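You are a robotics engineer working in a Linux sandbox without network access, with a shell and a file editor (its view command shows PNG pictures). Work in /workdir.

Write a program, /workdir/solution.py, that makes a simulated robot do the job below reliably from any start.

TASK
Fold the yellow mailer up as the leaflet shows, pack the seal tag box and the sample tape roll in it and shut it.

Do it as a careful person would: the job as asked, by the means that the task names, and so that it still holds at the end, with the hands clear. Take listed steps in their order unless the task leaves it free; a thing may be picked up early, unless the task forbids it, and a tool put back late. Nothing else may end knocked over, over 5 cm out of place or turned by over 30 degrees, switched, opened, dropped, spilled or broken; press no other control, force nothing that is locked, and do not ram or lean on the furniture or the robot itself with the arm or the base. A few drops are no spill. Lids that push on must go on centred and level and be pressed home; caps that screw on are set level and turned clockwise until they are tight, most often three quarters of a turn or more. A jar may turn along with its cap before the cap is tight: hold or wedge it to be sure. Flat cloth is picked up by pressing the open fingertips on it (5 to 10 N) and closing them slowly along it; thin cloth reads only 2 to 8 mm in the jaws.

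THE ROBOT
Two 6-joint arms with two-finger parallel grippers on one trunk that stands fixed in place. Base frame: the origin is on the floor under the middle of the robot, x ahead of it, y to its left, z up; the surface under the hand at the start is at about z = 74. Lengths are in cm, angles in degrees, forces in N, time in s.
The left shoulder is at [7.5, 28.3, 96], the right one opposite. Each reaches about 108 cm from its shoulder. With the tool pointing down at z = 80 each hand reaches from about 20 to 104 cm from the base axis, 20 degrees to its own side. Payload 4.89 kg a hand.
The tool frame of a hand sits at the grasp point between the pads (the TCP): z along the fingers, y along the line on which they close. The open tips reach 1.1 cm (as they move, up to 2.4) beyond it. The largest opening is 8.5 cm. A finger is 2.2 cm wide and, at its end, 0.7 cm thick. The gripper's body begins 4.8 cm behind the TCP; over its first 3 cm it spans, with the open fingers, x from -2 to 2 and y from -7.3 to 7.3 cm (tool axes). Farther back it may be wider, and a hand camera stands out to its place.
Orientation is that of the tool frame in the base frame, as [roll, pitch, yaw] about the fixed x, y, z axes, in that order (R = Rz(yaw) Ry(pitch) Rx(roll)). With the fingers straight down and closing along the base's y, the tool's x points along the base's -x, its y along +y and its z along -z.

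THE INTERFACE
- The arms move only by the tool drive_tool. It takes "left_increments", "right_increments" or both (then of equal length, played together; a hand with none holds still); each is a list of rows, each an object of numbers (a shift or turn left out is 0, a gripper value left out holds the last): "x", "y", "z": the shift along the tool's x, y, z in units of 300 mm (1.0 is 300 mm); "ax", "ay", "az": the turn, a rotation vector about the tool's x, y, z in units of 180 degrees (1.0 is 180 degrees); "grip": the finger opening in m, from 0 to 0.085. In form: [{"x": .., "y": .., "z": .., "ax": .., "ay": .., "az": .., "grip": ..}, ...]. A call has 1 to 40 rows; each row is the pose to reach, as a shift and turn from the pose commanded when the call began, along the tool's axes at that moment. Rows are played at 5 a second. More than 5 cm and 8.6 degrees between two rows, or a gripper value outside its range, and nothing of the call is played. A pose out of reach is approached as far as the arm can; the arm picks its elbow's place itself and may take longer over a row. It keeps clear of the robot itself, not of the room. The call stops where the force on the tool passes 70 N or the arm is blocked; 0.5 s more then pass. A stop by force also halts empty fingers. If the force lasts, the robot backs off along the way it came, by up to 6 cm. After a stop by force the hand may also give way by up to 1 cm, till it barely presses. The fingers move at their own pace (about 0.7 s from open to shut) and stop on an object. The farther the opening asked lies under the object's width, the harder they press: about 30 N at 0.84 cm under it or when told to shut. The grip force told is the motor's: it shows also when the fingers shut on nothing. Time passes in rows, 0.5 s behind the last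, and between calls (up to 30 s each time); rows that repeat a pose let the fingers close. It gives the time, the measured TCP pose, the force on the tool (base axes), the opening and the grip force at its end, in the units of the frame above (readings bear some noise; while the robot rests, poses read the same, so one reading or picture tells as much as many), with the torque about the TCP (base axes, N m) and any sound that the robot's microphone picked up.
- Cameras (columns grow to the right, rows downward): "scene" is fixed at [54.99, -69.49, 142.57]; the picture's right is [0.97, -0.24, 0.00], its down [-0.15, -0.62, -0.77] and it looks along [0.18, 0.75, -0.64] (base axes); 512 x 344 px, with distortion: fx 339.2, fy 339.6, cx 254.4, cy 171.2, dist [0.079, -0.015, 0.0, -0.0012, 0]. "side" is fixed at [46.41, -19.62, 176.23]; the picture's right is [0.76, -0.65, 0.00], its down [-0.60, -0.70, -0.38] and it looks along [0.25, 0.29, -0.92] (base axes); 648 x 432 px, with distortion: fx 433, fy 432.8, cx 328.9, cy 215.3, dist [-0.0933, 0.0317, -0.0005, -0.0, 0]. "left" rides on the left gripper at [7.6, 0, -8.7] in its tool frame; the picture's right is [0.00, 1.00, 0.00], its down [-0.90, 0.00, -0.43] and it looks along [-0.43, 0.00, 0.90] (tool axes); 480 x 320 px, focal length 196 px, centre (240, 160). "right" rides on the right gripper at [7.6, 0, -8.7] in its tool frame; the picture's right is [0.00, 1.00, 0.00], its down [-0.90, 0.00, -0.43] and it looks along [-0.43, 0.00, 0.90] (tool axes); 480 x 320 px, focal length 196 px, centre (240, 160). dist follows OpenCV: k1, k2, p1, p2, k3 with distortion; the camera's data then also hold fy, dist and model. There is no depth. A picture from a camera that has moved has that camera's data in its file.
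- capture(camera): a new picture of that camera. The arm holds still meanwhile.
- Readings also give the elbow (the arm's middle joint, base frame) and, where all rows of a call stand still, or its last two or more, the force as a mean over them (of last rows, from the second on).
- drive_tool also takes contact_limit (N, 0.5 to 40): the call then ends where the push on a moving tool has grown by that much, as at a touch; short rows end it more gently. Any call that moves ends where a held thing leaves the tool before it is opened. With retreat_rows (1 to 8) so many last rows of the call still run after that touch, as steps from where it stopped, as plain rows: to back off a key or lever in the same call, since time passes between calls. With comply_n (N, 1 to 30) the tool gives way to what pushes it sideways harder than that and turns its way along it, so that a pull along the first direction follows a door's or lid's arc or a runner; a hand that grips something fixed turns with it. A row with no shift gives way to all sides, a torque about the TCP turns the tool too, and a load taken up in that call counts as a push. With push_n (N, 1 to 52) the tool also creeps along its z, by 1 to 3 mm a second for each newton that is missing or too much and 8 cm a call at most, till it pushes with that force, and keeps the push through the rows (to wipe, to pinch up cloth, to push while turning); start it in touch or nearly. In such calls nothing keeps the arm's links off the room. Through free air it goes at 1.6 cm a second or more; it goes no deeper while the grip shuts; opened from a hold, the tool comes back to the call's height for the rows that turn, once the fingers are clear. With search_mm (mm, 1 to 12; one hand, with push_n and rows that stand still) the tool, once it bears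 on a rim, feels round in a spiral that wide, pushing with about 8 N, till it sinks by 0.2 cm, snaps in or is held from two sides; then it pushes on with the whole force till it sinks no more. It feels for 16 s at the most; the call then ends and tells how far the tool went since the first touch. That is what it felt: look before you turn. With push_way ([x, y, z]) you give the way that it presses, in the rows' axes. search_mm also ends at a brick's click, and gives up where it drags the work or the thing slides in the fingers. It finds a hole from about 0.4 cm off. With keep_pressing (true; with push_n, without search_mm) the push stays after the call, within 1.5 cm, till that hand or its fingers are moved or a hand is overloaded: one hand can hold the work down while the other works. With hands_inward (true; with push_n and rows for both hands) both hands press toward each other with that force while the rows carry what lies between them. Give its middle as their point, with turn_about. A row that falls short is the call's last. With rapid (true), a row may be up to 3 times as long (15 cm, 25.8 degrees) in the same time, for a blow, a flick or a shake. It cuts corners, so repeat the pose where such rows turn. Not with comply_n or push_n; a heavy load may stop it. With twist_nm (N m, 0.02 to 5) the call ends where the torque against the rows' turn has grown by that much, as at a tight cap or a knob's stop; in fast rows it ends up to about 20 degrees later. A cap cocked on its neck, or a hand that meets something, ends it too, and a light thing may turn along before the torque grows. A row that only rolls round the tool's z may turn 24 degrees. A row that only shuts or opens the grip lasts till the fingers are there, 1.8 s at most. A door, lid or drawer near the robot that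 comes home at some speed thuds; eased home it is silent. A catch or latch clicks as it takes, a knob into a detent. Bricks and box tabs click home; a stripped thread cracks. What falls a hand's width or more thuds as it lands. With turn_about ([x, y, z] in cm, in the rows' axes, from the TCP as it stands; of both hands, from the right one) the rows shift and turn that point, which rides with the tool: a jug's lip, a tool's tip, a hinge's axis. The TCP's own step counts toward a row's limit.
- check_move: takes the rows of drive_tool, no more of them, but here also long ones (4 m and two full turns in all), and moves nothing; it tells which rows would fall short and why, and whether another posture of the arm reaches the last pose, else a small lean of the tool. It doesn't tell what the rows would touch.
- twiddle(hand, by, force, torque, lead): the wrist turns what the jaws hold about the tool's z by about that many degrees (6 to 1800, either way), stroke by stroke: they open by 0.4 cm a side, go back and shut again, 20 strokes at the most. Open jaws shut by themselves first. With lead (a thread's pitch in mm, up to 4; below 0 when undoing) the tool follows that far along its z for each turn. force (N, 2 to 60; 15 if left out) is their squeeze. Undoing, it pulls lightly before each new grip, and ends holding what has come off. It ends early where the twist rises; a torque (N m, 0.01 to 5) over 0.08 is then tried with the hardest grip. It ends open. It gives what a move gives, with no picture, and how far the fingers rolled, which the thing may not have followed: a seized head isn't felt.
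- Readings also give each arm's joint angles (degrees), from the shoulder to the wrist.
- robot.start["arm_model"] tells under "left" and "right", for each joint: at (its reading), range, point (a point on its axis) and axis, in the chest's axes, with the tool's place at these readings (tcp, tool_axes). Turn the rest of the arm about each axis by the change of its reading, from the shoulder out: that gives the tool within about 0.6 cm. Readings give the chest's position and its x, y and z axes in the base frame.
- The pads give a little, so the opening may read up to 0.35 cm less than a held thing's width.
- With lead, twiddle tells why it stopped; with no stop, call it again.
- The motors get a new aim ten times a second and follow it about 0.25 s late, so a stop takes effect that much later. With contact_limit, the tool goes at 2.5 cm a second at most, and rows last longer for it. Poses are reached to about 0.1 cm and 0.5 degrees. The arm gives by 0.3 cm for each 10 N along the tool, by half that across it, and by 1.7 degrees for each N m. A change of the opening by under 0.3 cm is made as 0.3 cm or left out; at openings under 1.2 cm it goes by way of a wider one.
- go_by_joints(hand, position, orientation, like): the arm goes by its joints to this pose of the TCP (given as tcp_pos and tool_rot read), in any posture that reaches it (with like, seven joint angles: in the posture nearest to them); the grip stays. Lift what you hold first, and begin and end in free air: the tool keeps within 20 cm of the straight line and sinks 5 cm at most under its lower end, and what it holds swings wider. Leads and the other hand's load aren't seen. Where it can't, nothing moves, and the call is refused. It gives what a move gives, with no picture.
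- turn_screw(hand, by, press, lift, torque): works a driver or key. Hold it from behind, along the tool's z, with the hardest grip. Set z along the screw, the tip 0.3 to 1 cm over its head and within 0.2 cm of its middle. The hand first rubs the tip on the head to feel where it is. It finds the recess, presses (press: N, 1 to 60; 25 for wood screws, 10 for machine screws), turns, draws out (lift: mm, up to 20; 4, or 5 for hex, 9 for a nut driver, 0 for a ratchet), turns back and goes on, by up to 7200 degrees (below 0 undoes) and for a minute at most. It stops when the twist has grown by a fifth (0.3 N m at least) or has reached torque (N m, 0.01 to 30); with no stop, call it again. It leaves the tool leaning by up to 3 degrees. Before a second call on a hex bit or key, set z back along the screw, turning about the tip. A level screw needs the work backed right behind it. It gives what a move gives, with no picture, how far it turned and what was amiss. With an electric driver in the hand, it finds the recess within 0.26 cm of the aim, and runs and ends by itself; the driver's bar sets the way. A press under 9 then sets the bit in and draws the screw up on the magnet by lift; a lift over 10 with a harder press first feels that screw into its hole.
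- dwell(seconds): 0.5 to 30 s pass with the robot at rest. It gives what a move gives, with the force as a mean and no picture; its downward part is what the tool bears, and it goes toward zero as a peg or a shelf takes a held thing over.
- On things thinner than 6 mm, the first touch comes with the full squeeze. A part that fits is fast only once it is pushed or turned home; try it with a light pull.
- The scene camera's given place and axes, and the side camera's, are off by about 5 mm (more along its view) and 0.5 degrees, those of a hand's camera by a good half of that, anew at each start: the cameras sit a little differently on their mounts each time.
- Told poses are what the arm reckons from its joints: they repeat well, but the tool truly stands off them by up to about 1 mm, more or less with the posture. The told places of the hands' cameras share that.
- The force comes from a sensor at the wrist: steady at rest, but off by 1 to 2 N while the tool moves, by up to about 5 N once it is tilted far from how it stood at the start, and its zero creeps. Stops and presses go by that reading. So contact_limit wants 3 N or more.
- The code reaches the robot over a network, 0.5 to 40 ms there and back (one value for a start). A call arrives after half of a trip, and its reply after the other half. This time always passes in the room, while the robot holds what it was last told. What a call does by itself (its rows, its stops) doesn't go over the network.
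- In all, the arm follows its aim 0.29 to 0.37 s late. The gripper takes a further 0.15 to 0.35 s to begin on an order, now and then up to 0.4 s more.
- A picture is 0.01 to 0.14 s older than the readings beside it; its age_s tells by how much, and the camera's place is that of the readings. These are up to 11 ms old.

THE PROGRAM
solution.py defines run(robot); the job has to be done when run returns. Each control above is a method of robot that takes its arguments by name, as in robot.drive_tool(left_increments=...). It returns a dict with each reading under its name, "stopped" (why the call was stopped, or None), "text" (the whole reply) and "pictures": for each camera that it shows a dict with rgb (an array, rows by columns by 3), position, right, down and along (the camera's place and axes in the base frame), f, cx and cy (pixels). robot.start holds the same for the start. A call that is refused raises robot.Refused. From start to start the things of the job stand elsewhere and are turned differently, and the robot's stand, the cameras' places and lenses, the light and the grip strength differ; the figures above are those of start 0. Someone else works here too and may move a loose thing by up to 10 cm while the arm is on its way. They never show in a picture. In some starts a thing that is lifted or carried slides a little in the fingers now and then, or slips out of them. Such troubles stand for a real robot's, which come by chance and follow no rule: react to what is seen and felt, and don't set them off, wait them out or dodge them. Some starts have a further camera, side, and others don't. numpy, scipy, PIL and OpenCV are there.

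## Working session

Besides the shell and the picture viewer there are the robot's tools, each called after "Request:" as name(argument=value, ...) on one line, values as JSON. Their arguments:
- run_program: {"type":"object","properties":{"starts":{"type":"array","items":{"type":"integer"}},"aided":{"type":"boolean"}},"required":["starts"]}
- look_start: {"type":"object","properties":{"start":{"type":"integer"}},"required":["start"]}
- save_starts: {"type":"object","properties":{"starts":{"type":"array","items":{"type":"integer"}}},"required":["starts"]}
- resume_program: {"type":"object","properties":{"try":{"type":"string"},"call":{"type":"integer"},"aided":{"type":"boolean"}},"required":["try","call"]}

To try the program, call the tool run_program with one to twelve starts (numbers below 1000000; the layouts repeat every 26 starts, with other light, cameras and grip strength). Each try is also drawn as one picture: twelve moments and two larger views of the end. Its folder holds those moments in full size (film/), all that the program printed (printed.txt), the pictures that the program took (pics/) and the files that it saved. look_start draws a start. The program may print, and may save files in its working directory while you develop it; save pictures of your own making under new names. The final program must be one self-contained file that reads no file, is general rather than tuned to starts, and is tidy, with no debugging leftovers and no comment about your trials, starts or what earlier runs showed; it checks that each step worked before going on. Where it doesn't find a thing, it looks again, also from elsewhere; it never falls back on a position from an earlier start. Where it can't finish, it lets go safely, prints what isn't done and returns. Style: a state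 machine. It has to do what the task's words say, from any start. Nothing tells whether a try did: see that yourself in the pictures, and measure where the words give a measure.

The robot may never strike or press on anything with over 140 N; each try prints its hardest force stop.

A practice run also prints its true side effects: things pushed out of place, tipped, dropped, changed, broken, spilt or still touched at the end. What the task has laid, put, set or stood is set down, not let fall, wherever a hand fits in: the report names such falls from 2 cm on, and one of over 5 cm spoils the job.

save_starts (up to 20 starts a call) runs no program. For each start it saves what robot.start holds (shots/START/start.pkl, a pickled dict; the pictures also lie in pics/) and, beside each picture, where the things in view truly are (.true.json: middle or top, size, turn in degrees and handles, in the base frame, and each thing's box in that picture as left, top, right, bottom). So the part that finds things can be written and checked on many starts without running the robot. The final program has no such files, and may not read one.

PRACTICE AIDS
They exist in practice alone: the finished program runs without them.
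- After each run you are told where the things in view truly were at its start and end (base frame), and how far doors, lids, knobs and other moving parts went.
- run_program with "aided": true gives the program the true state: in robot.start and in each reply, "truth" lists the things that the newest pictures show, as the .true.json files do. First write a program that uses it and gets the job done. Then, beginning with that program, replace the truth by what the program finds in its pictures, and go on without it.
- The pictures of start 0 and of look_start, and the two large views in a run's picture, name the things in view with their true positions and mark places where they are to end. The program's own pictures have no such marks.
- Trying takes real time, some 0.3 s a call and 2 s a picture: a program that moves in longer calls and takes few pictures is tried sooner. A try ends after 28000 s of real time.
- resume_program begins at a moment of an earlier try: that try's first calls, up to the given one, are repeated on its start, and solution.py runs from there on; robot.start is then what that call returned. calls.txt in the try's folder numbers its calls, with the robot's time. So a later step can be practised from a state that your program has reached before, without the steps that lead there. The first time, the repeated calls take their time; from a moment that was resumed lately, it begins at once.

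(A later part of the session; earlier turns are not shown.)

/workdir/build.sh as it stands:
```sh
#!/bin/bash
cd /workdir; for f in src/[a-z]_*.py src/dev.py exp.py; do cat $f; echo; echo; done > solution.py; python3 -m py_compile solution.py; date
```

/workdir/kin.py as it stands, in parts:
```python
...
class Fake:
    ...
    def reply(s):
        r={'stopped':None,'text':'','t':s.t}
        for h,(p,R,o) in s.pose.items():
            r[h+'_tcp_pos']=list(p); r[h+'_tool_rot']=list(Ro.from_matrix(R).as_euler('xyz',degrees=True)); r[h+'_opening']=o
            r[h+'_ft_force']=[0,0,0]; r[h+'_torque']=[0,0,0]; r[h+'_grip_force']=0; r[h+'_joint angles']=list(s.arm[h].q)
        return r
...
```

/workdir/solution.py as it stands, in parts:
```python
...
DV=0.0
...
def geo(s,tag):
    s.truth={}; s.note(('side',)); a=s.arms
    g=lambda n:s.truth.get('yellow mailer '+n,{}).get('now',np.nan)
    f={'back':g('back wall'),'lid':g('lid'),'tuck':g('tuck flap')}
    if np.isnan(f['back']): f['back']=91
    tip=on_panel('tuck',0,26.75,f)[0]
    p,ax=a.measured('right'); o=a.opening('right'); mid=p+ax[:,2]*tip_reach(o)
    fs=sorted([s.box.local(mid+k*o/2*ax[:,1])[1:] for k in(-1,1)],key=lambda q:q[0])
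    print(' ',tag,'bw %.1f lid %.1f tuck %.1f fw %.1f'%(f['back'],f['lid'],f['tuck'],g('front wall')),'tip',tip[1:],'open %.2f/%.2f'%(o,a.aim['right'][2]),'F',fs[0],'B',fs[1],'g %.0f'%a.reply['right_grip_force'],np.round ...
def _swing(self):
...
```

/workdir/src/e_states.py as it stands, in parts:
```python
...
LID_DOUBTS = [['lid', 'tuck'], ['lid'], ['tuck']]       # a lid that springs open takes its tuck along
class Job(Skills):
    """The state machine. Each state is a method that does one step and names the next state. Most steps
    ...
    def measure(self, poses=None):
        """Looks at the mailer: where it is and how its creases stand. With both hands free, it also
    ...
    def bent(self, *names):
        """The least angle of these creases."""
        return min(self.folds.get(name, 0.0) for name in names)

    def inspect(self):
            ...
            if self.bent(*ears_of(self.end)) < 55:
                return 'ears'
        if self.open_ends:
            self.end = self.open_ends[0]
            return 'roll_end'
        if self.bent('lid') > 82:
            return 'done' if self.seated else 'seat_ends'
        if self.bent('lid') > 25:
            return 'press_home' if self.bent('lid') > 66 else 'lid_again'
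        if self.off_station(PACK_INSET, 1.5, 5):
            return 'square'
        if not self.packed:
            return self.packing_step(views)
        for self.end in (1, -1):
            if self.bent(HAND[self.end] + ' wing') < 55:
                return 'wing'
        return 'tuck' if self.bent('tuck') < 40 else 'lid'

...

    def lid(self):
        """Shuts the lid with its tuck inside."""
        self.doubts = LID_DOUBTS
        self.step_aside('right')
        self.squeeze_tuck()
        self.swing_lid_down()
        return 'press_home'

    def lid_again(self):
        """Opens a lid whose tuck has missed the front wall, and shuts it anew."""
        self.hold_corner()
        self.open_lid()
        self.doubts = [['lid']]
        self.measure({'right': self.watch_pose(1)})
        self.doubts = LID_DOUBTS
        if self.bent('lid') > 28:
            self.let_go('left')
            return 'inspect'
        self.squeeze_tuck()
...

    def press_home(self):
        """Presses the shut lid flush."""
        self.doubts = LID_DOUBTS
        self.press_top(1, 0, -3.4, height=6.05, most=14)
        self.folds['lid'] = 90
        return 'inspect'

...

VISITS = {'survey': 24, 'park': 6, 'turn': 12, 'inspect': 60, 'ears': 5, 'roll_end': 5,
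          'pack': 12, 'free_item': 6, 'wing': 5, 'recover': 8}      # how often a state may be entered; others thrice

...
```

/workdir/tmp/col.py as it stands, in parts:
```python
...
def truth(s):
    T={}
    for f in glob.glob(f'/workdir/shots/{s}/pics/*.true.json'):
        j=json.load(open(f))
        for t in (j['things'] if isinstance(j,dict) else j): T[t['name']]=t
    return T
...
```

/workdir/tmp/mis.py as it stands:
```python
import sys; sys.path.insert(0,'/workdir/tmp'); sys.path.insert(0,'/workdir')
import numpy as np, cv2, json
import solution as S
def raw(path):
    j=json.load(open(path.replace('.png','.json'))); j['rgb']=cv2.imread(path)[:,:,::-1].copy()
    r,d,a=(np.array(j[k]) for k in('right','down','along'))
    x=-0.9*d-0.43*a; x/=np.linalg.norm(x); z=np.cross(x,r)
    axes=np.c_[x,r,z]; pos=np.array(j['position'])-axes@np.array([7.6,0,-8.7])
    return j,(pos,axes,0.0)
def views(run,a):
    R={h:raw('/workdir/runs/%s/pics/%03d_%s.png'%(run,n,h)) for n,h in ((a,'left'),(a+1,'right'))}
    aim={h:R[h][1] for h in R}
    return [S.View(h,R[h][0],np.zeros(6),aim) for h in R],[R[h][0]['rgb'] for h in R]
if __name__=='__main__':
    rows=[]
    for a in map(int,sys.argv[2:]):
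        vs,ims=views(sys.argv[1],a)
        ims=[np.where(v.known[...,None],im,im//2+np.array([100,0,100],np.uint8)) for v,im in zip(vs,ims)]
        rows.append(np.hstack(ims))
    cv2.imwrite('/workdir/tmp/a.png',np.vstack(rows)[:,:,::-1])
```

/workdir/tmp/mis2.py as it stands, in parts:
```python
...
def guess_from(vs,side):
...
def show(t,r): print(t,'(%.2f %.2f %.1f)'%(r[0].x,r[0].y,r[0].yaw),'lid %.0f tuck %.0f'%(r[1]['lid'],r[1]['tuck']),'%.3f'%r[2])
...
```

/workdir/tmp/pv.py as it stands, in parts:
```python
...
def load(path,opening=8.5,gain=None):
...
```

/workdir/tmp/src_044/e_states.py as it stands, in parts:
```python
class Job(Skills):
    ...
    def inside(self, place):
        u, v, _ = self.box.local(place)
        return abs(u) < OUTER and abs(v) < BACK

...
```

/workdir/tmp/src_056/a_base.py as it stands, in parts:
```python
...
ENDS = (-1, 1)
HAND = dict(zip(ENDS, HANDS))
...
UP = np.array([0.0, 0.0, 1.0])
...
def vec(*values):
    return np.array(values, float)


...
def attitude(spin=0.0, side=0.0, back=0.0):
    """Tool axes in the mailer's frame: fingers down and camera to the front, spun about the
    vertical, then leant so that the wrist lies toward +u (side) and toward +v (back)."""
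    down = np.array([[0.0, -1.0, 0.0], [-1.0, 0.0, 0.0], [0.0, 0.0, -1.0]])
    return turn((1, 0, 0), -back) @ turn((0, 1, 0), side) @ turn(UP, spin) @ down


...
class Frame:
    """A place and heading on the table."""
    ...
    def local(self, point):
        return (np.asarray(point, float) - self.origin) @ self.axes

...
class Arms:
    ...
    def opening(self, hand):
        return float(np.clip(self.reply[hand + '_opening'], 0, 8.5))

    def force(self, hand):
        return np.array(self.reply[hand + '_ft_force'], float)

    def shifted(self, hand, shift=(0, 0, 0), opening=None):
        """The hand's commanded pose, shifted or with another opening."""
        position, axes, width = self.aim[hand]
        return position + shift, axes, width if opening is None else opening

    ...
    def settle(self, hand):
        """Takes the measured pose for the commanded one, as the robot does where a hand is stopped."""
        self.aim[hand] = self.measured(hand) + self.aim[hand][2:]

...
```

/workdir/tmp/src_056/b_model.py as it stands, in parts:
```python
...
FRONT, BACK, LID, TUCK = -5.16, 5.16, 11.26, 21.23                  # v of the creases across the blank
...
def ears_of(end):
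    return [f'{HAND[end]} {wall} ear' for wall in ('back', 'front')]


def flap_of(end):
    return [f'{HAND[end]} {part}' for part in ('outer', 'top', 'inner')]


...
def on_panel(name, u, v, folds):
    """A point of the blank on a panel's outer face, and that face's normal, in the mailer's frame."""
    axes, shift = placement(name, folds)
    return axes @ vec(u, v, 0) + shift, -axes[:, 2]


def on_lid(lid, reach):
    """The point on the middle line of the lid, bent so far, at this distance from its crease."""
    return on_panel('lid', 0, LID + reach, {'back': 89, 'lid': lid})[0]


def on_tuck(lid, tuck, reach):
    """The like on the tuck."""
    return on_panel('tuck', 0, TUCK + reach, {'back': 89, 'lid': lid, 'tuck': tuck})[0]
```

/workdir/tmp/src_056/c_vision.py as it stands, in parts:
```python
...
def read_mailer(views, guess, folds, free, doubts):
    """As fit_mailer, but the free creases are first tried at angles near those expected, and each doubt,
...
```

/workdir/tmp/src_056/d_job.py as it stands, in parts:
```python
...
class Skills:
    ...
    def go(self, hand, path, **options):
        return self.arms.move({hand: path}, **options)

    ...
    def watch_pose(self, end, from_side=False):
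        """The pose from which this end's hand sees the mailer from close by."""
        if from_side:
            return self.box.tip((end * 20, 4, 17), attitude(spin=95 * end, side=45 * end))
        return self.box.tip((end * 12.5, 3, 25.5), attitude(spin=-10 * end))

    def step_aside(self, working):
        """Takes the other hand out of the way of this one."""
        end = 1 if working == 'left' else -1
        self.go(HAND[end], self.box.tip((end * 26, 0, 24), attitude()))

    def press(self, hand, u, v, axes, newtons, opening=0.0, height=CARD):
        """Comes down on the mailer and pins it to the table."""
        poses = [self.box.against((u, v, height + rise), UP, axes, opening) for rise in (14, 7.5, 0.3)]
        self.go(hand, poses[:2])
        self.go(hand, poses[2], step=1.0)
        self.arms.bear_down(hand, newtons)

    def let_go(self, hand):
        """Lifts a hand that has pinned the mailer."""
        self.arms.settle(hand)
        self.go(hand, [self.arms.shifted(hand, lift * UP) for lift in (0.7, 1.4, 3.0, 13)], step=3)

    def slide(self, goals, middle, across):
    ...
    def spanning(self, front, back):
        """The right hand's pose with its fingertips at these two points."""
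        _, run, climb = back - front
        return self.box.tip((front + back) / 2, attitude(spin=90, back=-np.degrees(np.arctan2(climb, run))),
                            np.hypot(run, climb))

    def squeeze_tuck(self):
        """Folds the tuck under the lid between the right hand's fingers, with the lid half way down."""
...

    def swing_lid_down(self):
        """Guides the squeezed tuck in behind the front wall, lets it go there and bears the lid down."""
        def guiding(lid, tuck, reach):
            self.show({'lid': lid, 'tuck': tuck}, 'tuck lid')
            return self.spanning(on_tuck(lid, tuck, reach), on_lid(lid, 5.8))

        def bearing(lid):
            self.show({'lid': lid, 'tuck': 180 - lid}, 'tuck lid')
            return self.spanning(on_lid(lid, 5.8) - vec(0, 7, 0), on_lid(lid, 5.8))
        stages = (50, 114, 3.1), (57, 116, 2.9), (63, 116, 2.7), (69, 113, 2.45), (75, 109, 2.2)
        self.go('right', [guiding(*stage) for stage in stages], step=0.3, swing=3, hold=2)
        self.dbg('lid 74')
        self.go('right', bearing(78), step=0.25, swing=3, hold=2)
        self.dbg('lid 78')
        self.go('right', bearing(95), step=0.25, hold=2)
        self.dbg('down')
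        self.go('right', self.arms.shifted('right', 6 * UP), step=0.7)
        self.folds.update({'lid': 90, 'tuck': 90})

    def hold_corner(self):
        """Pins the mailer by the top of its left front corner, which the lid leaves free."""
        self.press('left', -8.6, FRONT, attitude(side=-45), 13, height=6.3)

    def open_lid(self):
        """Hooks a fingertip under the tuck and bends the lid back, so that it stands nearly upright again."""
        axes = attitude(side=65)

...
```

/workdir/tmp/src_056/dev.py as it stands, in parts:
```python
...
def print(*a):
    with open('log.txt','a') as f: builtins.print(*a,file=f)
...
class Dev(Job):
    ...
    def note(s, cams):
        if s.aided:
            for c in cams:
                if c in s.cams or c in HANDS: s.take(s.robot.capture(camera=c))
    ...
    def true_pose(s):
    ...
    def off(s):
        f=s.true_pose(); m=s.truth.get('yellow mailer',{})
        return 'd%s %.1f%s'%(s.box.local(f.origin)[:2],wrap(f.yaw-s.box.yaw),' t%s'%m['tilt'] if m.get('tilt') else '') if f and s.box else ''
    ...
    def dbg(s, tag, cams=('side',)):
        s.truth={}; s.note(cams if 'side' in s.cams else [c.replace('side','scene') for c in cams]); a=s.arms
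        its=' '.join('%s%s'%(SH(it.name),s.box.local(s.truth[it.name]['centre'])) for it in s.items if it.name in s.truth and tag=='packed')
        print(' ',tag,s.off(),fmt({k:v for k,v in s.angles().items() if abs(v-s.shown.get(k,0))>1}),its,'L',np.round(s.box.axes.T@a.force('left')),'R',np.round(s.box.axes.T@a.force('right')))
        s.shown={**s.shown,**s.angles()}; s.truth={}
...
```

Request:
resume_program(try="056_start303", call=235, aided=true)

```text
start 303: the program ran to its end; ended at 609 s after 19 calls; force stops 0; side effects: sample mailer lid is still touched; sample mailer flap is still touched; picture: runs/058_start303/film.png
truly, at the start (base frame, cm): yellow mailer middle [73.3, 2.7, 74.1], turned -93.0 degrees; seal tag box middle [83.5, 32.9, 74.8], turned -37.0 degrees; yellow mailer inside top [73.7, 2.7, 74.3], turned -93.0 degrees; sample tape roll middle [74.7, -29.5, 74.9], turned -14.0 degrees; yellow mailer left front ear middle [65.8, 14.3, 74.1], turned to -0.0 degrees (shut 90.0, open 0.0); yellow mailer left inner wall middle [74.2, 21.7, 74.1], turned to -0.0 degrees (shut 90.0, open 0.0); yellow mailer left wall top middle [74.0, 18.4, 74.1], turned to -0.0 degrees (shut 90.0, open 0.0); yellow mailer right front ear middle [64.7, -8.2, 74.1], turned to -0.0 degrees (shut 90.0, open 0.0); yellow mailer left outer wall middle [73.9, 15.1, 74.1], turned to -0.0 degrees (shut 90.0, open 0.0); yellow mailer right inner wall middle [72.4, -16.4, 74.1], turned to -0.0 degrees (shut 90.0, open 0.0); yellow mailer right wall top middle [72.6, -13.1, 74.1], turned to -0.0 degrees (shut 90.0, open 0.0); yellow mailer right outer wall middle [72.7, -9.7, 74.1], turned to -0.0 degrees (shut 90.0, open 0.0); yellow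 mailer front wall middle [65.1, 3.1, 74.1], turned to 0.0 degrees (shut 90.0, open 0.0); yellow mailer left back ear middle [81.9, 13.5, 74.1], turned to 0.0 degrees (shut 90.0, open 0.0); yellow mailer right back ear middle [80.8, -8.9, 74.1], turned to 0.0 degrees (shut 90.0, open 0.0)
truly, at the end (base frame, cm): yellow mailer middle [66.5, 0.7, 74.1], turned -90.0 degrees; seal tag box middle [66.9, 5.6, 75.1], turned -4.0 degrees; yellow mailer inside top [66.9, 0.7, 74.3], turned -90.0 degrees; sample tape roll middle [67.0, -1.3, 75.2], turned -14.0 degrees; yellow mailer tuck flap middle [62.6, 0.7, 81.0], turned to 118.3 degrees (shut 90.0, open 0.0); yellow mailer lid middle [66.9, 0.7, 82.0], turned to 68.4 degrees (shut 90.0, open 0.0); yellow mailer front wall middle [61.4, 0.7, 77.2], turned to 89.7 degrees (shut 90.0, open 0.0); yellow mailer right lid wing middle [66.1, -7.5, 79.9], turned to 88.9 degrees (shut 90.0, open 0.0); yellow mailer left lid wing middle [66.1, 8.9, 79.9], turned to 88.7 degrees (shut 90.0, open 0.0); yellow mailer right wall top middle [66.5, -8.3, 80.3], turned to 90.0 degrees (shut 90.0, open 0.0); yellow mailer left wall top middle [66.6, 9.7, 80.2], turned to 91.3 degrees (shut 90.0, open 0.0); yellow mailer back wall middle [71.6, 0.7, 77.2], turned to 91.3 degrees (shut 90.0, open 0.0); yellow mailer right inner wall middle [66.5, -7.9, 77.3], turned to 89.4 degrees (shut 90.0, open 0.0); yellow mailer left inner wall middle [66.6, 9.3, 77.3], turned to 88.0 degrees (shut 90.0, open 0.0); yellow mailer right front ear middle [63.6, -8.3, 77.1], turned to 89.4 degrees (shut 90.0, open 0.0); yellow mailer left front ear middle [63.7, 9.7, 77.1], turned to 89.4 degrees (shut 90.0, open 0.0)
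truly, parts that move: yellow mailer left front ear turns from 90 (shut) to 0 (open) degrees: -0 at the start, -0 to 89.4 on the way, 89.4 at the end; yellow mailer left inner wall turns from 90 (shut) to 0 (open) degrees: -0 at the start, -0 to 88 on the way, 88 at the end; yellow mailer left wall top turns from 90 (shut) to 0 (open) degrees: -0 at the start, -0 to 91.3 on the way, 91.3 at the end; yellow mailer right front ear turns from 90 (shut) to 0 (open) degrees: -0 at the start, -0 to 89.4 on the way, 89.4 at the end; yellow mailer left outer wall turns from 90 (shut) to 0 (open) degrees: -0 at the start, -0 to 89.6 on the way, 89.6 at the end; yellow mailer right inner wall turns from 90 (shut) to 0 (open) degrees: -0 at the start, -0 to 89.4 on the way, 89.4 at the end; yellow mailer right wall top turns from 90 (shut) to 0 (open) degrees: -0 at the start, -0 to 90 on the way, 90 at the end; yellow mailer right outer wall turns from 90 (shut) to 0 (open) degrees: -0 at the start, -0 to 89.5 on the way, 89.5 at the end
```

```bash
cd /workdir; ./lg 058_start303 260
```

```text
== lid t=585 c=0
 lid 42 d[-0.02 -0.36] 0.1 bw=91 fw=90 lid=33 liw=88 llw=89 low=90 lwt=91 riw=89 rlw=89 row=90 rwt=90 tf=118 L[0 0 0] R [ 1 -1 5]
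 42 bw 91.3 lid 32.8 tuck 117.8 fw 89.7 tip [-3.3 9.71] open 4.52/4.45 F [-2.9 10.94] B [ 1.62 10.96] g 3 [ 1 -1 5] d[-0.02 -0.36] 0.1
 (50, 114, 3.1) bw 91.3 lid 39.0 tuck 118.2 fw 89.7 tip [-3.59 8.77] open 4.52/4.31 F [-3.28 10.14] B [ 1.22 10.49] g 3 [ 1 -2 6] d[-0 -0.37] 0.2
 (53.5, 115, 3.0) bw 91.3 lid 43.1 tuck 119.8 fw 89.7 tip [-3.6 8.1] open 4.36/4.22 F [-3.41 9.71] B [ 0.92 10.23] g 4 [-0 -2 7] d[ 0 -0.37] 0.1
 (57, 116, 2.9) bw 91.3 lid 46.9 tuck 122.6 fw 89.7 tip [-3.44 7.47] open 4.20/4.14 F [-3.46 9.23] B [0.68 9.92] g 4 [ 2 -1 6] d[ 0 -0.37] 0.1
 (60, 116, 2.8) bw 91.3 lid 50.0 tuck 122.3 fw 89.7 tip [-3.52 7.01] open 4.20/4.12 F [-3.62 8.87] B [0.5 9.68] g 4 [ 1 -1 6] d[ 0 -0.37] 0.1
 (63, 116, 2.7) bw 91.3 lid 52.9 tuck 122.1 fw 89.7 tip [-3.57 6.58] open 4.20/4.09 F [-3.72 8.55] B [0.38 9.47] g 4 [ 1 -3 6] d[ 0 -0.37] 0.1
 (69, 113, 2.45) bw 91.3 lid 60.9 tuck 120.4 fw 89.7 tip [-3.7 5.38] open 4.16/4.16 F [-4.01 7.73] B [0.01 8.8 ] g 4 [-1 -3 5] d[-0.03 -0.27] -0.5
 (75, 109, 2.2) bw 91.3 lid 68.4 tuck 118.3 fw 89.7 tip [-3.71 4.22] open 4.20/4.26 F [-4.22 6.98] B [-0.2 8.2] g 5 [-0 -2 5] d[ 0 -0.21] 0.1
The mailer is folded, packed and shut.
```

```bash
cd /workdir/tmp; cat > mis4.py <<'E'
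from mis2 import *
import glob,os
from multiprocessing import Pool
def one(d):
    run=os.path.basename(d); out=[]
    ns=sorted(int(os.path.basename(f)[:3]) for f in glob.glob(d+'/pics/*_left.png'))
    ns=[n for n in ns if os.path.exists(d+'/pics/%03d_right.png'%(n+1)) and n>200]
    for n in ns:
        j=json.load(open(d+'/pics/%03d_left.json'%n))
        if abs(j['along'][1])<0.3 or j['position'][2]>99: continue
        vs,_=views(run,n); g=guess_from(vs,True); f=dict(F,lid=90,tuck=90)
        r=S.read_mailer(vs,g,f,['lid','tuck'],S.LID_DOUBTS)
        u,v,_=g.local(r[0].origin)
        out.append('%d: dv %+.2f du %+.2f yaw %+.1f lid %d/%d m %.2f'%(n,v,u,r[0].yaw-g.yaw,r[1]['lid'],r[1]['tuck'],r[2]))
    return run[4:]+' '+' | '.join(out)
with Pool(8) as p:
    for l in p.map(one,sorted(glob.glob('/workdir/runs/051_*')+glob.glob('/workdir/runs/056_*'))): print(l)
E
python3 mis4.py
```

```text
start132 306: dv +0.03 du -0.00 yaw +0.3 lid 88/90 m 0.97 | 318: dv +0.21 du -0.02 yaw -0.0 lid 88/90 m 0.97
start211 291: dv +0.14 du -0.13 yaw +0.2 lid 87/90 m 0.97 | 303: dv +0.15 du -0.16 yaw +0.1 lid 87/90 m 0.97
start212 315: dv -0.18 du -0.44 yaw +0.2 lid 100/100 m 0.97 | 327: dv +0.00 du -0.43 yaw +0.2 lid 87/90 m 0.96
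start213 313: dv -0.34 du +0.11 yaw -0.2 lid 87/95 m 0.96 | 325: dv -0.03 du -0.07 yaw -0.0 lid 87/90 m 0.96
start214 300: dv -0.08 du +0.87 yaw +0.3 lid 93/95 m 0.95 | 312: dv -0.04 du +0.74 yaw +0.2 lid 88/90 m 0.95
start215 312: dv -0.53 du -0.34 yaw +1.0 lid 87/90 m 0.95 | 324: dv -0.11 du -0.35 yaw +0.9 lid 87/90 m 0.95
start216 344: dv +0.13 du -0.33 yaw -1.0 lid 89/90 m 0.95 | 356: dv +0.08 du -0.27 yaw -1.0 lid 90/90 m 0.95
start217 300: dv -0.18 du +0.04 yaw -0.4 lid 87/90 m 0.96 | 312: dv -0.15 du -0.01 yaw -0.0 lid 105/105 m 0.96
start218 316: dv -0.25 du -0.11 yaw +0.2 lid 90/95 m 0.95 | 327: dv -0.07 du -0.33 yaw -0.3 lid 89/90 m 0.95
start219 295: dv +0.02 du +0.06 yaw +0.0 lid 95/95 m 0.96 | 307: dv +0.22 du +0.17 yaw +0.2 lid 100/100 m 0.96
start220 280: dv -0.62 du -0.64 yaw -0.5 lid 86/90 m 0.95 | 292: dv -0.13 du -0.53 yaw -0.7 lid 86/90 m 0.96
start221 306: dv -0.24 du -0.05 yaw +0.3 lid 86/90 m 0.96 | 318: dv -0.15 du +0.00 yaw +0.3 lid 87/90 m 0.96
start300 321: dv -0.33 du +0.23 yaw +0.1 lid 86/90 m 0.97 | 333: dv -0.30 du +0.34 yaw +0.5 lid 87/90 m 0.97
start301 318: dv +0.73 du +0.01 yaw -0.2 lid 54/45 m 0.96 | 329: dv -0.39 du -0.23 yaw +0.3 lid 54/47 m 0.97 | 356: dv +0.22 du +0.08 yaw -0.4 lid 88/90 m 0.96
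start302 299: dv -0.08 du -0.22 yaw -0.1 lid 104/105 m 0.95 | 311: dv +0.03 du -0.18 yaw +0.0 lid 85/90 m 0.94
start303 292: dv +1.05 du -0.30 yaw -0.6 lid 55/40 m 0.94 | 319: dv +0.89 du -0.25 yaw -0.7 lid 53/52 m 0.94 | 345: dv +0.26 du -0.20 yaw -0.1 lid 95/95 m 0.96 | 357: dv +0.19 du -0.31 yaw -0.3 lid 89/90 m 0.95
start304 287: dv -0.36 du +0.23 yaw +0.5 lid 100/100 m 0.94 | 298: dv -0.19 du +0.17 yaw +0.4 lid 88/95 m 0.94
start305 320: dv -0.06 du +0.19 yaw -0.6 lid 88/90 m 0.93 | 332: dv +0.05 du +0.18 yaw -0.7 lid 87/90 m 0.93
start306 330: dv -0.16 du +0.26 yaw -0.1 lid 88/90 m 0.95 | 342: dv -0.08 du +0.19 yaw -0.3 lid 95/95 m 0.95
start307 299: dv +0.13 du -0.28 yaw +0.1 lid 87/90 m 0.96 | 311: dv +0.16 du -0.30 yaw +0.1 lid 86/90 m 0.96
start308 301: dv -0.17 du +0.08 yaw -0.1 lid 87/90 m 0.96 | 313: dv -0.13 du +0.09 yaw +0.4 lid 87/90 m 0.95
start309 299: dv -0.15 du -0.11 yaw -0.2 lid 104/105 m 0.97 | 311: dv -0.04 du -0.25 yaw -0.2 lid 95/95 m 0.96
start310 295: dv -0.18 du +0.20 yaw +0.3 lid 88/90 m 0.96 | 307: dv -0.01 du +0.07 yaw +0.3 lid 100/100 m 0.96
start311 311: dv -0.26 du -0.12 yaw -0.3 lid 85/90 m 0.94 | 323: dv -0.22 du -0.21 yaw -1.0 lid 108/105 m 0.95
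```

```bash
cd /workdir; cat > exp.py <<'E'
def _first(s):
    s.box=Frame(66.74,0.70,-90.1); s.edge=Frame(58.6,0,-90); s.packed=True
    s.folds={'back':89,'front':90,'lid':-2,'tuck':58}
    for e in ENDS:
        s.folds.update(dict.fromkeys(ears_of(e)+flap_of(e),90)); s.folds[HAND[e]+' wing']=88
    return 'lid'
Dev.first_state=_first
def geo(s,tag):
    s.truth={}; s.note(('side',)); a=s.arms
    g=lambda n:s.truth.get('yellow mailer '+n,{}).get('now',np.nan)
    f={'back':g('back wall'),'lid':g('lid'),'tuck':g('tuck flap')}
    if np.isnan(f['back']): f['back']=91
    tip=on_panel('tuck',0,26.75,f)[0]
    o=a.opening('right')
    print(' ',tag,'lid %.1f tuck %.1f'%(f['lid'],f['tuck']),'tip',tip[1:],'open %.2f/%.2f'%(o,a.aim['right'][2]),'g %.0f'%a.reply['right_grip_force'],np.round(s.box.axes.T@a.force('right'),1),s.off())
    return f
def _swing(self,r):
    def guiding(lid, tuck, reach):
        return self.spanning(on_tuck(lid, tuck, reach), on_lid(lid, r))
    geo(self,'r%.1f 42'%r)
    st=[(42,112,3.4)]*(r<5.5)+[(50, 114, 3.1), (57, 116, 2.9),(63, 116, 2.7)]
    self.go('right', [guiding(*x) for x in st], step=0.3, swing=3, hold=2); geo(self,'  63')
    self.go('right', [guiding(*x) for x in ((57,116,2.9),(50,114,3.1),(42,112,3.4),(36,100,3.4),(30,85,3.4))], step=0.5, swing=3)
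    self.go('right', self.arms.shifted('right',opening=8.4),hold=3)
    self.go('right', self.arms.shifted('right',8*UP))
def retruth(s):
    s.step_aside('left'); f=geo(s,'rest'); s.box=s.true_pose(); s.folds.update(lid=f['lid']+1,tuck=f['tuck'])
def _lid2(s):
    s.step_aside('right'); s.squeeze_tuck(); _swing(s,5.8)
    for r in (4.8,5.8,4.8,5.8,4.8):
        retruth(s)
        if s.bent('lid')>20:
            s.hold_corner(); s.open_lid(); f=geo(s,'opened'); s.box=s.true_pose(); s.folds.update(lid=f['lid'],tuck=f['tuck'])
            s.squeeze_tuck(); s.let_go('left'); s.step_aside('right')
        else:
            s.step_aside('right'); s.squeeze_tuck()
        _swing(s,r)
    return 'done'
Dev.lid=_lid2
Dev.dbg=lambda *a:None
E
./build.sh
```

```text
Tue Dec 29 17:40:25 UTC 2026
```

Request:
resume_program(try="056_start303", call=235, aided=true)

```text
start 303: the program crashed; ended at 633 s after 19 calls; force stops 0; side effects: sample mailer left roll is still touched; picture: runs/059_start303/film.png
truly, at the start (base frame, cm): yellow mailer middle [73.3, 2.7, 74.1], turned -93.0 degrees; seal tag box middle [83.5, 32.9, 74.8], turned -37.0 degrees; yellow mailer inside top [73.7, 2.7, 74.3], turned -93.0 degrees; sample tape roll middle [74.7, -29.5, 74.9], turned -14.0 degrees; yellow mailer left front ear middle [65.8, 14.3, 74.1], turned to -0.0 degrees (shut 90.0, open 0.0); yellow mailer left inner wall middle [74.2, 21.7, 74.1], turned to -0.0 degrees (shut 90.0, open 0.0); yellow mailer left wall top middle [74.0, 18.4, 74.1], turned to -0.0 degrees (shut 90.0, open 0.0); yellow mailer right front ear middle [64.7, -8.2, 74.1], turned to -0.0 degrees (shut 90.0, open 0.0); yellow mailer left outer wall middle [73.9, 15.1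, 74.1], turned to -0.0 degrees (shut 90.0, open 0.0); yellow mailer right inner wall middle [72.4, -16.4, 74.1], turned to -0.0 degrees (shut 90.0, open 0.0); yellow mailer right wall top middle [72.6, -13.1, 74.1], turned to -0.0 degrees (shut 90.0, open 0.0); yellow mailer right outer wall middle [72.7, -9.7, 74.1], turned to -0.0 degrees (shut 90.0, open 0.0); yellow mailer front wall middle [65.1, 3.1, 74.1], turned to 0.0 degrees (shut 90.0, open 0.0); yellow mailer left back ear middle [81.9, 13.5, 74.1], turned to 0.0 degrees (shut 90.0, open 0.0); yellow mailer right back ear middle [80.8, -8.9, 74.1], turned to 0.0 degrees (shut 90.0, open 0.0)
truly, at the end (base frame, cm): yellow mailer middle [68.2, 0.9, 74.1], turned -88.0 degrees; seal tag box middle [68.2, 5.8, 75.1], turned -2.0 degrees; yellow mailer inside top [68.6, 0.9, 74.3], turned -88.0 degrees; sample tape roll middle [68.5, -1.2, 75.2], turned -12.0 degrees; yellow mailer left wall top middle [67.9, 9.9, 80.2], turned to 91.5 degrees (shut 90.0, open 0.0); yellow mailer left outer wall middle [67.9, 10.2, 77.2], turned to 89.6 degrees (shut 90.0, open 0.0); yellow mailer left inner wall middle [67.9, 9.5, 77.3], turned to 87.9 degrees (shut 90.0, open 0.0); yellow mailer right lid wing middle [71.7, -7.3, 85.3], turned to 89.1 degrees (shut 90.0, open 0.0); yellow mailer left lid wing middle [71.1, 9.2, 85.3], turned to 88.7 degrees (shut 90.0, open 0.0); yellow mailer right wall top middle [68.4, -8.1, 80.3], turned to 90.0 degrees (shut 90.0, open 0.0); yellow mailer front wall middle [63.0, 0.7, 77.2], turned to 89.7 degrees (shut 90.0, open 0.0); yellow mailer right outer wall middle [68.5, -8.5, 77.2], turned to 89.5 degrees (shut 90.0, open 0.0); yellow mailer right inner wall middle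 [68.4, -7.8, 77.3], turned to 89.4 degrees (shut 90.0, open 0.0); yellow mailer right front ear middle [65.5, -8.2, 77.1], turned to 89.4 degrees (shut 90.0, open 0.0); yellow mailer lid middle [73.6, 1.0, 85.2], turned to -2.0 degrees (shut 90.0, open 0.0); yellow mailer back wall middle [73.3, 1.0, 77.2], turned to 89.3 degrees (shut 90.0, open 0.0)
truly, parts that move: yellow mailer left front ear turns from 90 (shut) to 0 (open) degrees: -0 at the start, -0 to 89.5 on the way, 89.4 at the end; yellow mailer left inner wall turns from 90 (shut) to 0 (open) degrees: -0 at the start, -0 to 88 on the way, 87.9 at the end; yellow mailer left wall top turns from 90 (shut) to 0 (open) degrees: -0 at the start, -0 to 91.5 on the way, 91.5 at the end; yellow mailer right front ear turns from 90 (shut) to 0 (open) degrees: -0 at the start, -0 to 89.4 on the way, 89.4 at the end; yellow mailer left outer wall turns from 90 (shut) to 0 (open) degrees: -0 at the start, -0 to 89.8 on the way, 89.6 at the end; yellow mailer right inner wall turns from 90 (shut) to 0 (open) degrees: -0 at the start, -0 to 89.4 on the way, 89.4 at the end; yellow mailer right wall top turns from 90 (shut) to 0 (open) degrees: -0 at the start, -0 to 90 on the way, 90 at the end; yellow mailer right outer wall turns from 90 (shut) to 0 (open) degrees: -0 at the start, -0 to 89.5 on the way, 89.5 at the end
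Traceback (most recent call last):
  File "solution.py", line 1533, in run
    state = getattr(job, state)()
  File "solution.py", line 1655, in _lid2
    s.squeeze_tuck(); s.let_go('left'); s.step_aside('right')
    ~~~~~~~~~~~~~~^^
  File "solution.py", line 1101, in squeeze_tuck
    self.go('right', [self.box.tip((6, -2, 27), attitude(spin=90, back=-20), 4), squeezing(ajar, rest, 3.8, 4)])
    ~~~~~~~^^^^^^^^^^^^^^^^^^^^^^^^^^^^^^^^^^^^^^^^^^^^^^^^^^^^^^^^^^^^^^^^^^^^^^^^^^^^^^^^^^^^^^^^^^^^^^^^^^^^^
  File "solution.py", line 658, in go
    return self.arms.move({hand: path}, **options)
           ~~~~~~~~~~~~~~^^^^^^^^^^^^^^^^^^^^^^^^^
  File "solution.py", line 199, in move
    plan = {hand: rows + rows[-1:] * hold for hand, rows in self.plan(paths, step, swing).items()}
                                                            ~~~~~~~~~^^^^^^^^^^^^^^^^^^^^
  File "solution.py", line 183, in plan
    count = int(np.ceil(max(max(np.linalg.norm(gap[:3]) / step,
ValueError: cannot convert float NaN to integer
```

```bash
cd /workdir; ./lg 059_start303 260
```

```text
== lid t=585 c=0
 r5.8 42 lid 34.7 tuck 112.5 tip [-3.85 9.69] open 4.52/4.45 g 5 [ 1.6 -1.3 7 ] d[-0.04 -0 ] 0.5
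 63 lid 56.5 tuck 115.1 tip [-4.25 6.1 ] open 4.20/4.09 g 4 [-1.8 -1.1 5.3] d[-0.1 0.09] 0.1
 rest lid 28.7 tuck 66.9 tip [-5.39 14.42] open 0.00/0.00 g 25 [ 0 -0.5 -0.4] d[-0 1.03] -0.2
 opened lid -2.0 tuck nan tip [nan nan] open 0.00/0.00 g 25 [ 2.1 -2 -1 ] d[-0.17 0.42] 2.1
```

```bash
cd /workdir; sed -i "s/    if np.isnan(f\['back'\]): f\['back'\]=91/    f={k:(v if v==v else {'back':91,'tuck':66,'lid':0}[k]) for k,v in f.items()}/" exp.py; ./build.sh
```

```text
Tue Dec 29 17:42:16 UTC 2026
```

Request:
resume_program(try="056_start303", call=235, aided=true)

```text
start 303: the program crashed; ended at 712 s after 54 calls; force stops 0; side effects: sample mailer on the floor; sample tags on the floor; picture: runs/060_start303/film.png
truly, at the start (base frame, cm): yellow mailer middle [73.3, 2.7, 74.1], turned -93.0 degrees; seal tag box middle [83.5, 32.9, 74.8], turned -37.0 degrees; yellow mailer inside top [73.7, 2.7, 74.3], turned -93.0 degrees; sample tape roll middle [74.7, -29.5, 74.9], turned -14.0 degrees; yellow mailer left front ear middle [65.8, 14.3, 74.1], turned to -0.0 degrees (shut 90.0, open 0.0); yellow mailer left inner wall middle [74.2, 21.7, 74.1], turned to -0.0 degrees (shut 90.0, open 0.0); yellow mailer left wall top middle [74.0, 18.4, 74.1], turned to -0.0 degrees (shut 90.0, open 0.0); yellow mailer right front ear middle [64.7, -8.2, 74.1], turned to -0.0 degrees (shut 90.0, open 0.0); yellow mailer left outer wall middle [73.9, 15.1, 74.1], turned to -0.0 degrees (shut 90.0, open 0.0); yellow mailer right inner wall middle [72.4, -16.4, 74.1], turned to -0.0 degrees (shut 90.0, open 0.0); yellow mailer right wall top middle [72.6, -13.1, 74.1], turned to -0.0 degrees (shut 90.0, open 0.0); yellow mailer right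 outer wall middle [72.7, -9.7, 74.1], turned to -0.0 degrees (shut 90.0, open 0.0); yellow mailer front wall middle [65.1, 3.1, 74.1], turned to 0.0 degrees (shut 90.0, open 0.0); yellow mailer left back ear middle [81.9, 13.5, 74.1], turned to 0.0 degrees (shut 90.0, open 0.0); yellow mailer right back ear middle [80.8, -8.9, 74.1], turned to 0.0 degrees (shut 90.0, open 0.0)
truly, at the end (base frame, cm): 
truly, parts that move: yellow mailer left front ear turns from 90 (shut) to 0 (open) degrees: -0 at the start, -0 to 89.5 on the way, 89.4 at the end; yellow mailer left inner wall turns from 90 (shut) to 0 (open) degrees: -0 at the start, -0 to 88 on the way, 88 at the end; yellow mailer left wall top turns from 90 (shut) to 0 (open) degrees: -0 at the start, -0 to 91.4 on the way, 91.4 at the end; yellow mailer right front ear turns from 90 (shut) to 0 (open) degrees: -0 at the start, -0 to 89.4 on the way, 89.4 at the end; yellow mailer left outer wall turns from 90 (shut) to 0 (open) degrees: -0 at the start, -0 to 89.8 on the way, 89.5 at the end; yellow mailer right inner wall turns from 90 (shut) to 0 (open) degrees: -0 at the start, -0 to 89.4 on the way, 84.5 at the end; yellow mailer right wall top turns from 90 (shut) to 0 (open) degrees: -0 at the start, -0 to 96 on the way, 94.8 at the end; yellow mailer right outer wall turns from 90 (shut) to 0 (open) degrees: -0 at the start, -0 to 89.6 on the way, 89.6 at the end
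Traceback (most recent call last):
  File "solution.py", line 1533, in run
    state = getattr(job, state)()
  File "solution.py", line 1657, in _lid2
    s.step_aside('right'); s.squeeze_tuck()
    ~~~~~~~~~~~~^^^^^^^^^
  File "solution.py", line 710, in step_aside
    self.go(HAND[end], self.box.tip((end * 26, 0, 24), attitude()))
                       ^^^^^^^^^^^^
AttributeError: 'NoneType' object has no attribute 'tip'
```

```bash
cd /workdir; ./lg 060_start303 260
```

```text
== lid t=585 c=0
 r5.8 42 lid 34.6 tuck 112.6 tip [-3.84 9.7 ] open 4.52/4.45 g 5 [ 1.9 -1.8 7.3] d[-0 -0] 0.3
 63 lid 56.4 tuck 114.4 tip [-4.31 6.13] open 4.24/4.09 g 5 [-1.3 -1.8 5.9] d[-0.1 0.09] 0.1
 rest lid 28.1 tuck 66.2 tip [-5.31 14.6 ] open 0.00/0.00 g 26 [-0.3 -0.2 0 ] d[-0.04 1.06] 0.1
 opened lid 0.7 tuck 66.0 tip [-0.29 18.45] open 0.00/0.00 g 26 [ 1.2 -2.1 -0.7] d[0.01 0.11] 0.0
 r4.8 42 lid 21.6 tuck 125.3 tip [-1.89 10.82] open 4.52/4.45 g 5 [-0.1 4 9.2] d[ 0.09 -1.16] -0.4
 STOP row 13 (right hand): the held thing left the tool; the commanded pose is now the measured
 63 lid 16.2 tuck 130.0 tip [-1.07 11.18] open 5.04/4.90 g 5 [1.9 1.5 9.2] d[ 0.22 -2.94] -0.0
 rest lid -3.0 tuck 61.2 tip [ 0.74 19.17] open 0.00/0.00 g 26 [-0.2 -0.1 -0.8] d[ 0.22 -3.52] 1.2
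 r5.8 42 lid 12.0 tuck 132.4 tip [-0.51 11.48] open 4.52/4.45 g 7 [0.3 2.1 2.6] d[ 0.05 -2.48] -0.0
 63 lid 15.7 tuck 137.1 tip [-0.44 10.88] open 4.16/4.09 g 2 [0.5 0.2 2.8] d[ 0.11 -3.98] -0.0
 rest lid -3.1 tuck 79.5 tip [ 0.06 17.56] open 0.00/0.00 g 25 [-0.4 -0.8 -0.3] d[ 0.41 -4.08] 0.9
 r4.8 42 lid 21.6 tuck 130.2 tip [-1.47 10.59] open 4.32/4.45 g 4 [0.5 2.2 9.8] d[ 0.03 -0.23] -0.4 t7
 63 lid 20.8 tuck 134.2 tip [-1.09 10.49] open 5.08/4.90 g 3 [-0.2 1.5 5.4] d[-0.1 -2.69] -2.4 t1
 # heard: thud
 # heard: thud, thud
 rest lid 0.0 tuck 66.0 tip [-0.14 18.51] open 0.00/0.00 g 25 [ 0.1 -0.2 -0.3] 
```

```bash
cd /workdir; python3 - <<'E'
p='src/d_job.py'; s=open(p).read()
old=s[s.index("    def swing_lid_down(self):"):s.index("    def hold_corner(self):")]
new='''    def guide_tuck_in(self):
        """Swings the lid down till the squeezed tuck is behind the front wall."""
        stages = (50, 114, 3.1), (57, 116, 2.9), (63, 116, 2.7), (69, 113, 2.45), (75, 109, 2.2)
        self.go('right', [self.spanning(on_tuck(*stage), on_lid(stage[0], 5.8)) for stage in stages],
                step=0.3, swing=3, hold=2)
        self.dbg('lid 74')

    def bear_lid_down(self):
        """Lets the tuck go and bears the lid down with one finger."""
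        def bearing(lid):
            self.show({'lid': lid, 'tuck': 180 - lid}, 'tuck lid')
            return self.spanning(on_lid(lid, 5.8) - vec(0, 7, 0), on_lid(lid, 5.8))
        self.go('right', bearing(78), step=0.25, swing=3, hold=2)
        self.dbg('lid 78')
        self.go('right', bearing(95), step=0.25, hold=2)
        self.dbg('down')
        self.go('right', self.arms.shifted('right', 6 * UP), step=0.7)
        self.folds.update({'lid': 90, 'tuck': 90})

'''
s=s.replace(old,new)
s=s.replace('''    def let_go(self, hand):
        """Lifts a hand that has pinned the mailer."""
        self.arms.settle(hand)
        self.go(hand, [self.arms.shifted(hand, lift * UP) for lift in (0.7, 1.4, 3.0, 13)], step=3)
''','''    def let_go(self, hand, way=UP):
        """Lifts a hand that has pinned the mailer."""
        self.arms.settle(hand)
        self.go(hand, [self.arms.shifted(hand, lift * way) for lift in (0.7, 1.4, 3.0, 13)], step=3)
''')
s=s.replace('''        self.press('left', -8.6, FRONT, attitude(side=-45), 13, height=6.3)
''','''        self.press('left', -8.6, FRONT, attitude(side=-45), 13, height=6.3)

    def leave_corner(self):
        self.let_go('left', self.box.axes @ vec(-0.6, 0, 0.8))
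''')
open(p,'w').write(s)
p='src/e_states.py'; s=open(p).read()
old=s[s.index("    def lid(self):"):s.index("    def press_home(self):")]
new='''    def lid(self):
        """Shuts the lid with its tuck inside. A lid whose tuck has missed the front wall is opened first."""
        self.hold_corner()
        if self.bent('lid') > 25:
            self.doubts = [['lid']]
            self.open_lid()
        self.measure({'right': self.watch_pose(1)})
        self.doubts = LID_DOUBTS
        if self.bent('lid') > 28:
            self.leave_corner()
            return 'inspect'
        self.squeeze_tuck()
        self.guide_tuck_in()
        self.leave_corner()
        self.bear_lid_down()
        return 'press_home'

'''
s=s.replace(old,new).replace("else 'lid_again'","else 'lid'")
s=s.replace("'wing': 5, 'recover': 8}      # how often a state may be entered; others thrice","'wing': 5, 'lid': 6, 'press_home': 8, 'recover': 8}")
s=s.replace("VISITS = {'survey'","# How often a state may be entered; the others thrice.\nVISITS = {'survey'")
open(p,'w').write(s)
E
cat > tmp/exp_lid.py <<'E'
def _first(s):
    s.box=Frame(*BOX); s.edge=Frame(EDGE,0,-90); s.packed=True
    s.folds={'back':89,'front':90,'lid':LID0,'tuck':58}
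    for e in ENDS:
        s.folds.update(dict.fromkeys(ears_of(e)+flap_of(e),90)); s.folds[HAND[e]+' wing']=88
    return 'lid'
Dev.first_state=_first
def geo(s,tag,cams=()):
    s.truth={}; s.note(('side','scene')[:1] if 'side' in s.cams else ('scene',)); a=s.arms
    g=lambda n:s.truth.get('yellow mailer '+n,{}).get('now',np.nan)
    f={'back':91,'lid':g('lid'),'tuck':g('tuck flap')}
    tip=on_panel('tuck',0,26.75,f)[0] if f['lid']==f['lid'] and f['tuck']==f['tuck'] else np.zeros(3)
    print(' ',tag,'lid %.1f tuck %.1f lwt %.1f'%(f['lid'],f['tuck'],g('left wall top')),'tip',tip[1:],'open %.2f'%a.opening('right'),'L',np.round(s.box.axes.T@a.force('left')),'R',np.round(s.box.axes.T@a.force('right')),s.off())
Dev.dbg=geo
_measure=Job.measure
def _m(s,poses=None):
    v=_measure(s,poses)
    if poses:
        s.truth={}; s.note(('side',) if 'side' in s.cams else ('scene',)); t=s.true_pose()
        if DV is not None: s.box=Frame(t.x+DV,t.y+DU,t.yaw)
    return v
Dev.measure=_m
Dev.seat_ends=lambda s:'done'
E
(echo "BOX=(66.74,0.70,-90.1); EDGE=58.6; LID0=-2; DV=-0.3; DU=0"; cat tmp/exp_lid.py) > exp.py; ./build.sh
```

```text
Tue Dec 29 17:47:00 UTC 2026
```

Request:
resume_program(try="056_start303", call=235, aided=true)

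```text
start 303: the program ran to its end; ended at 630 s after 27 calls; force stops 0; side effects: none; picture: runs/061_start303/film.png
truly, at the start (base frame, cm): yellow mailer middle [73.3, 2.7, 74.1], turned -93.0 degrees; seal tag box middle [83.5, 32.9, 74.8], turned -37.0 degrees; yellow mailer inside top [73.7, 2.7, 74.3], turned -93.0 degrees; sample tape roll middle [74.7, -29.5, 74.9], turned -14.0 degrees; yellow mailer left front ear middle [65.8, 14.3, 74.1], turned to -0.0 degrees (shut 90.0, open 0.0); yellow mailer left inner wall middle [74.2, 21.7, 74.1], turned to -0.0 degrees (shut 90.0, open 0.0); yellow mailer left wall top middle [74.0, 18.4, 74.1], turned to -0.0 degrees (shut 90.0, open 0.0); yellow mailer right front ear middle [64.7, -8.2, 74.1], turned to -0.0 degrees (shut 90.0, open 0.0); yellow mailer left outer wall middle [73.9, 15.1, 74.1], turned to -0.0 degrees (shut 90.0, open 0.0); yellow mailer right inner wall middle [72.4, -16.4, 74.1], turned to -0.0 degrees (shut 90.0, open 0.0); yellow mailer right wall top middle [72.6, -13.1, 74.1], turned to -0.0 degrees (shut 90.0, open 0.0); yellow mailer right outer wall middle [72.7, -9.7, 74.1], turned to -0.0 degrees (shut 90.0, open 0.0); yellow mailer front wall middle [65.1, 3.1, 74.1], turned to 0.0 degrees (shut 90.0, open 0.0); yellow mailer left back ear middle [81.9, 13.5, 74.1], turned to 0.0 degrees (shut 90.0, open 0.0); yellow mailer right back ear middle [80.8, -8.9, 74.1], turned to 0.0 degrees (shut 90.0, open 0.0)
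truly, at the end (base frame, cm): yellow mailer left wall top middle [66.6, 9.7, 80.2], turned to 91.5 degrees (shut 90.0, open 0.0); yellow mailer right wall top middle [66.5, -8.3, 80.3], turned to 90.0 degrees (shut 90.0, open 0.0); yellow mailer left outer wall middle [66.6, 10.0, 77.2], turned to 89.6 degrees (shut 90.0, open 0.0); yellow mailer right outer wall middle [66.5, -8.7, 77.2], turned to 89.5 degrees (shut 90.0, open 0.0); yellow mailer left inner wall middle [66.6, 9.3, 77.3], turned to 87.9 degrees (shut 90.0, open 0.0); yellow mailer right lid wing middle [66.6, -7.6, 77.8], turned to 89.0 degrees (shut 90.0, open 0.0); yellow mailer right inner wall middle [66.5, -8.0, 77.3], turned to 89.4 degrees (shut 90.0, open 0.0); yellow mailer lid middle [66.6, 0.7, 80.0], turned to 91.5 degrees (shut 90.0, open 0.0); yellow mailer back wall middle [71.6, 0.7, 77.2], turned to 91.2 degrees (shut 90.0, open 0.0); yellow mailer front wall middle [61.3, 0.7, 77.2], turned to 89.2 degrees (shut 90.0, open 0.0)
truly, parts that move: yellow mailer left front ear turns from 90 (shut) to 0 (open) degrees: -0 at the start, -0 to 89.5 on the way, 89.4 at the end; yellow mailer left inner wall turns from 90 (shut) to 0 (open) degrees: -0 at the start, -0 to 88 on the way, 87.9 at the end; yellow mailer left wall top turns from 90 (shut) to 0 (open) degrees: -0 at the start, -0 to 91.5 on the way, 91.5 at the end; yellow mailer right front ear turns from 90 (shut) to 0 (open) degrees: -0 at the start, -0 to 89.4 on the way, 89.4 at the end; yellow mailer left outer wall turns from 90 (shut) to 0 (open) degrees: -0 at the start, -0 to 89.6 on the way, 89.6 at the end; yellow mailer right inner wall turns from 90 (shut) to 0 (open) degrees: -0 at the start, -0 to 89.4 on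 the way, 89.4 at the end; yellow mailer right wall top turns from 90 (shut) to 0 (open) degrees: -0 at the start, -0 to 90 on the way, 90 at the end; yellow mailer right outer wall turns from 90 (shut) to 0 (open) degrees: -0 at the start, -0 to 89.5 on the way, 89.5 at the end
```

```bash
cd /workdir; ./lg 061_start303 200
```

```text
== lid t=585 c=0
*1 seen 0.95 lid=-1 tuck=53 (66.9 1.0 -90.0) d[ 0.35 -0.18] 0.1 bw=89 fw=90 lfe=89 lid=-1 liw=88 llw=89 low=90 lwt=91 rfe=89 rlw=89 rwt=90 tf=54 
 lid 42 lid 37.1 tuck 110.6 lwt 91.5 tip [-4.09 9.46] open 4.64 L[ 1 -3 13] R [0 3 1] d[0 0.24] -0.2
 lid 74 lid 69.7 tuck 106.3 lwt 91.5 tip [-4.79 4.04] open 4.28 L[ 1 -3 12] R [ 0 -2 5] d[0 0.24] -0.2
 lid 78 lid 74.7 tuck 101.7 lwt 91.5 tip [-5.01 3.2 ] open 7.04 L[ 1 -1 -1] R [0 1 2] d[-0 0.1] -0.1
 down lid 91.5 tuck 88.1 lwt 91.5 tip [-5 0.29] open 7.04 L[ 1 -1 -1] R [ 1 -1 3] d[-0 0.1] -0.1
== press_home t=618 c=18
 pressed lid 91.5 tuck 88.1 lwt 91.5 tip [-5 0.29] open 0.00 L[-0 -0 -0] R [0 0 1] d[-0 0.1] -0.1
*2 seen 0.95 lid=88 tuck=90 (66.6 1.0 -90.3) d[ 0.32 -0.04] 0.1 bw=91 fw=89 lfe=89 lid=92 liw=88 llw=89 low=90 lwt=92 rfe=89 riw=89 rlw=89 row=90 rwt=90 tf=88 
== seat_ends t=630 c=27
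The mailer is folded, packed and shut.
```

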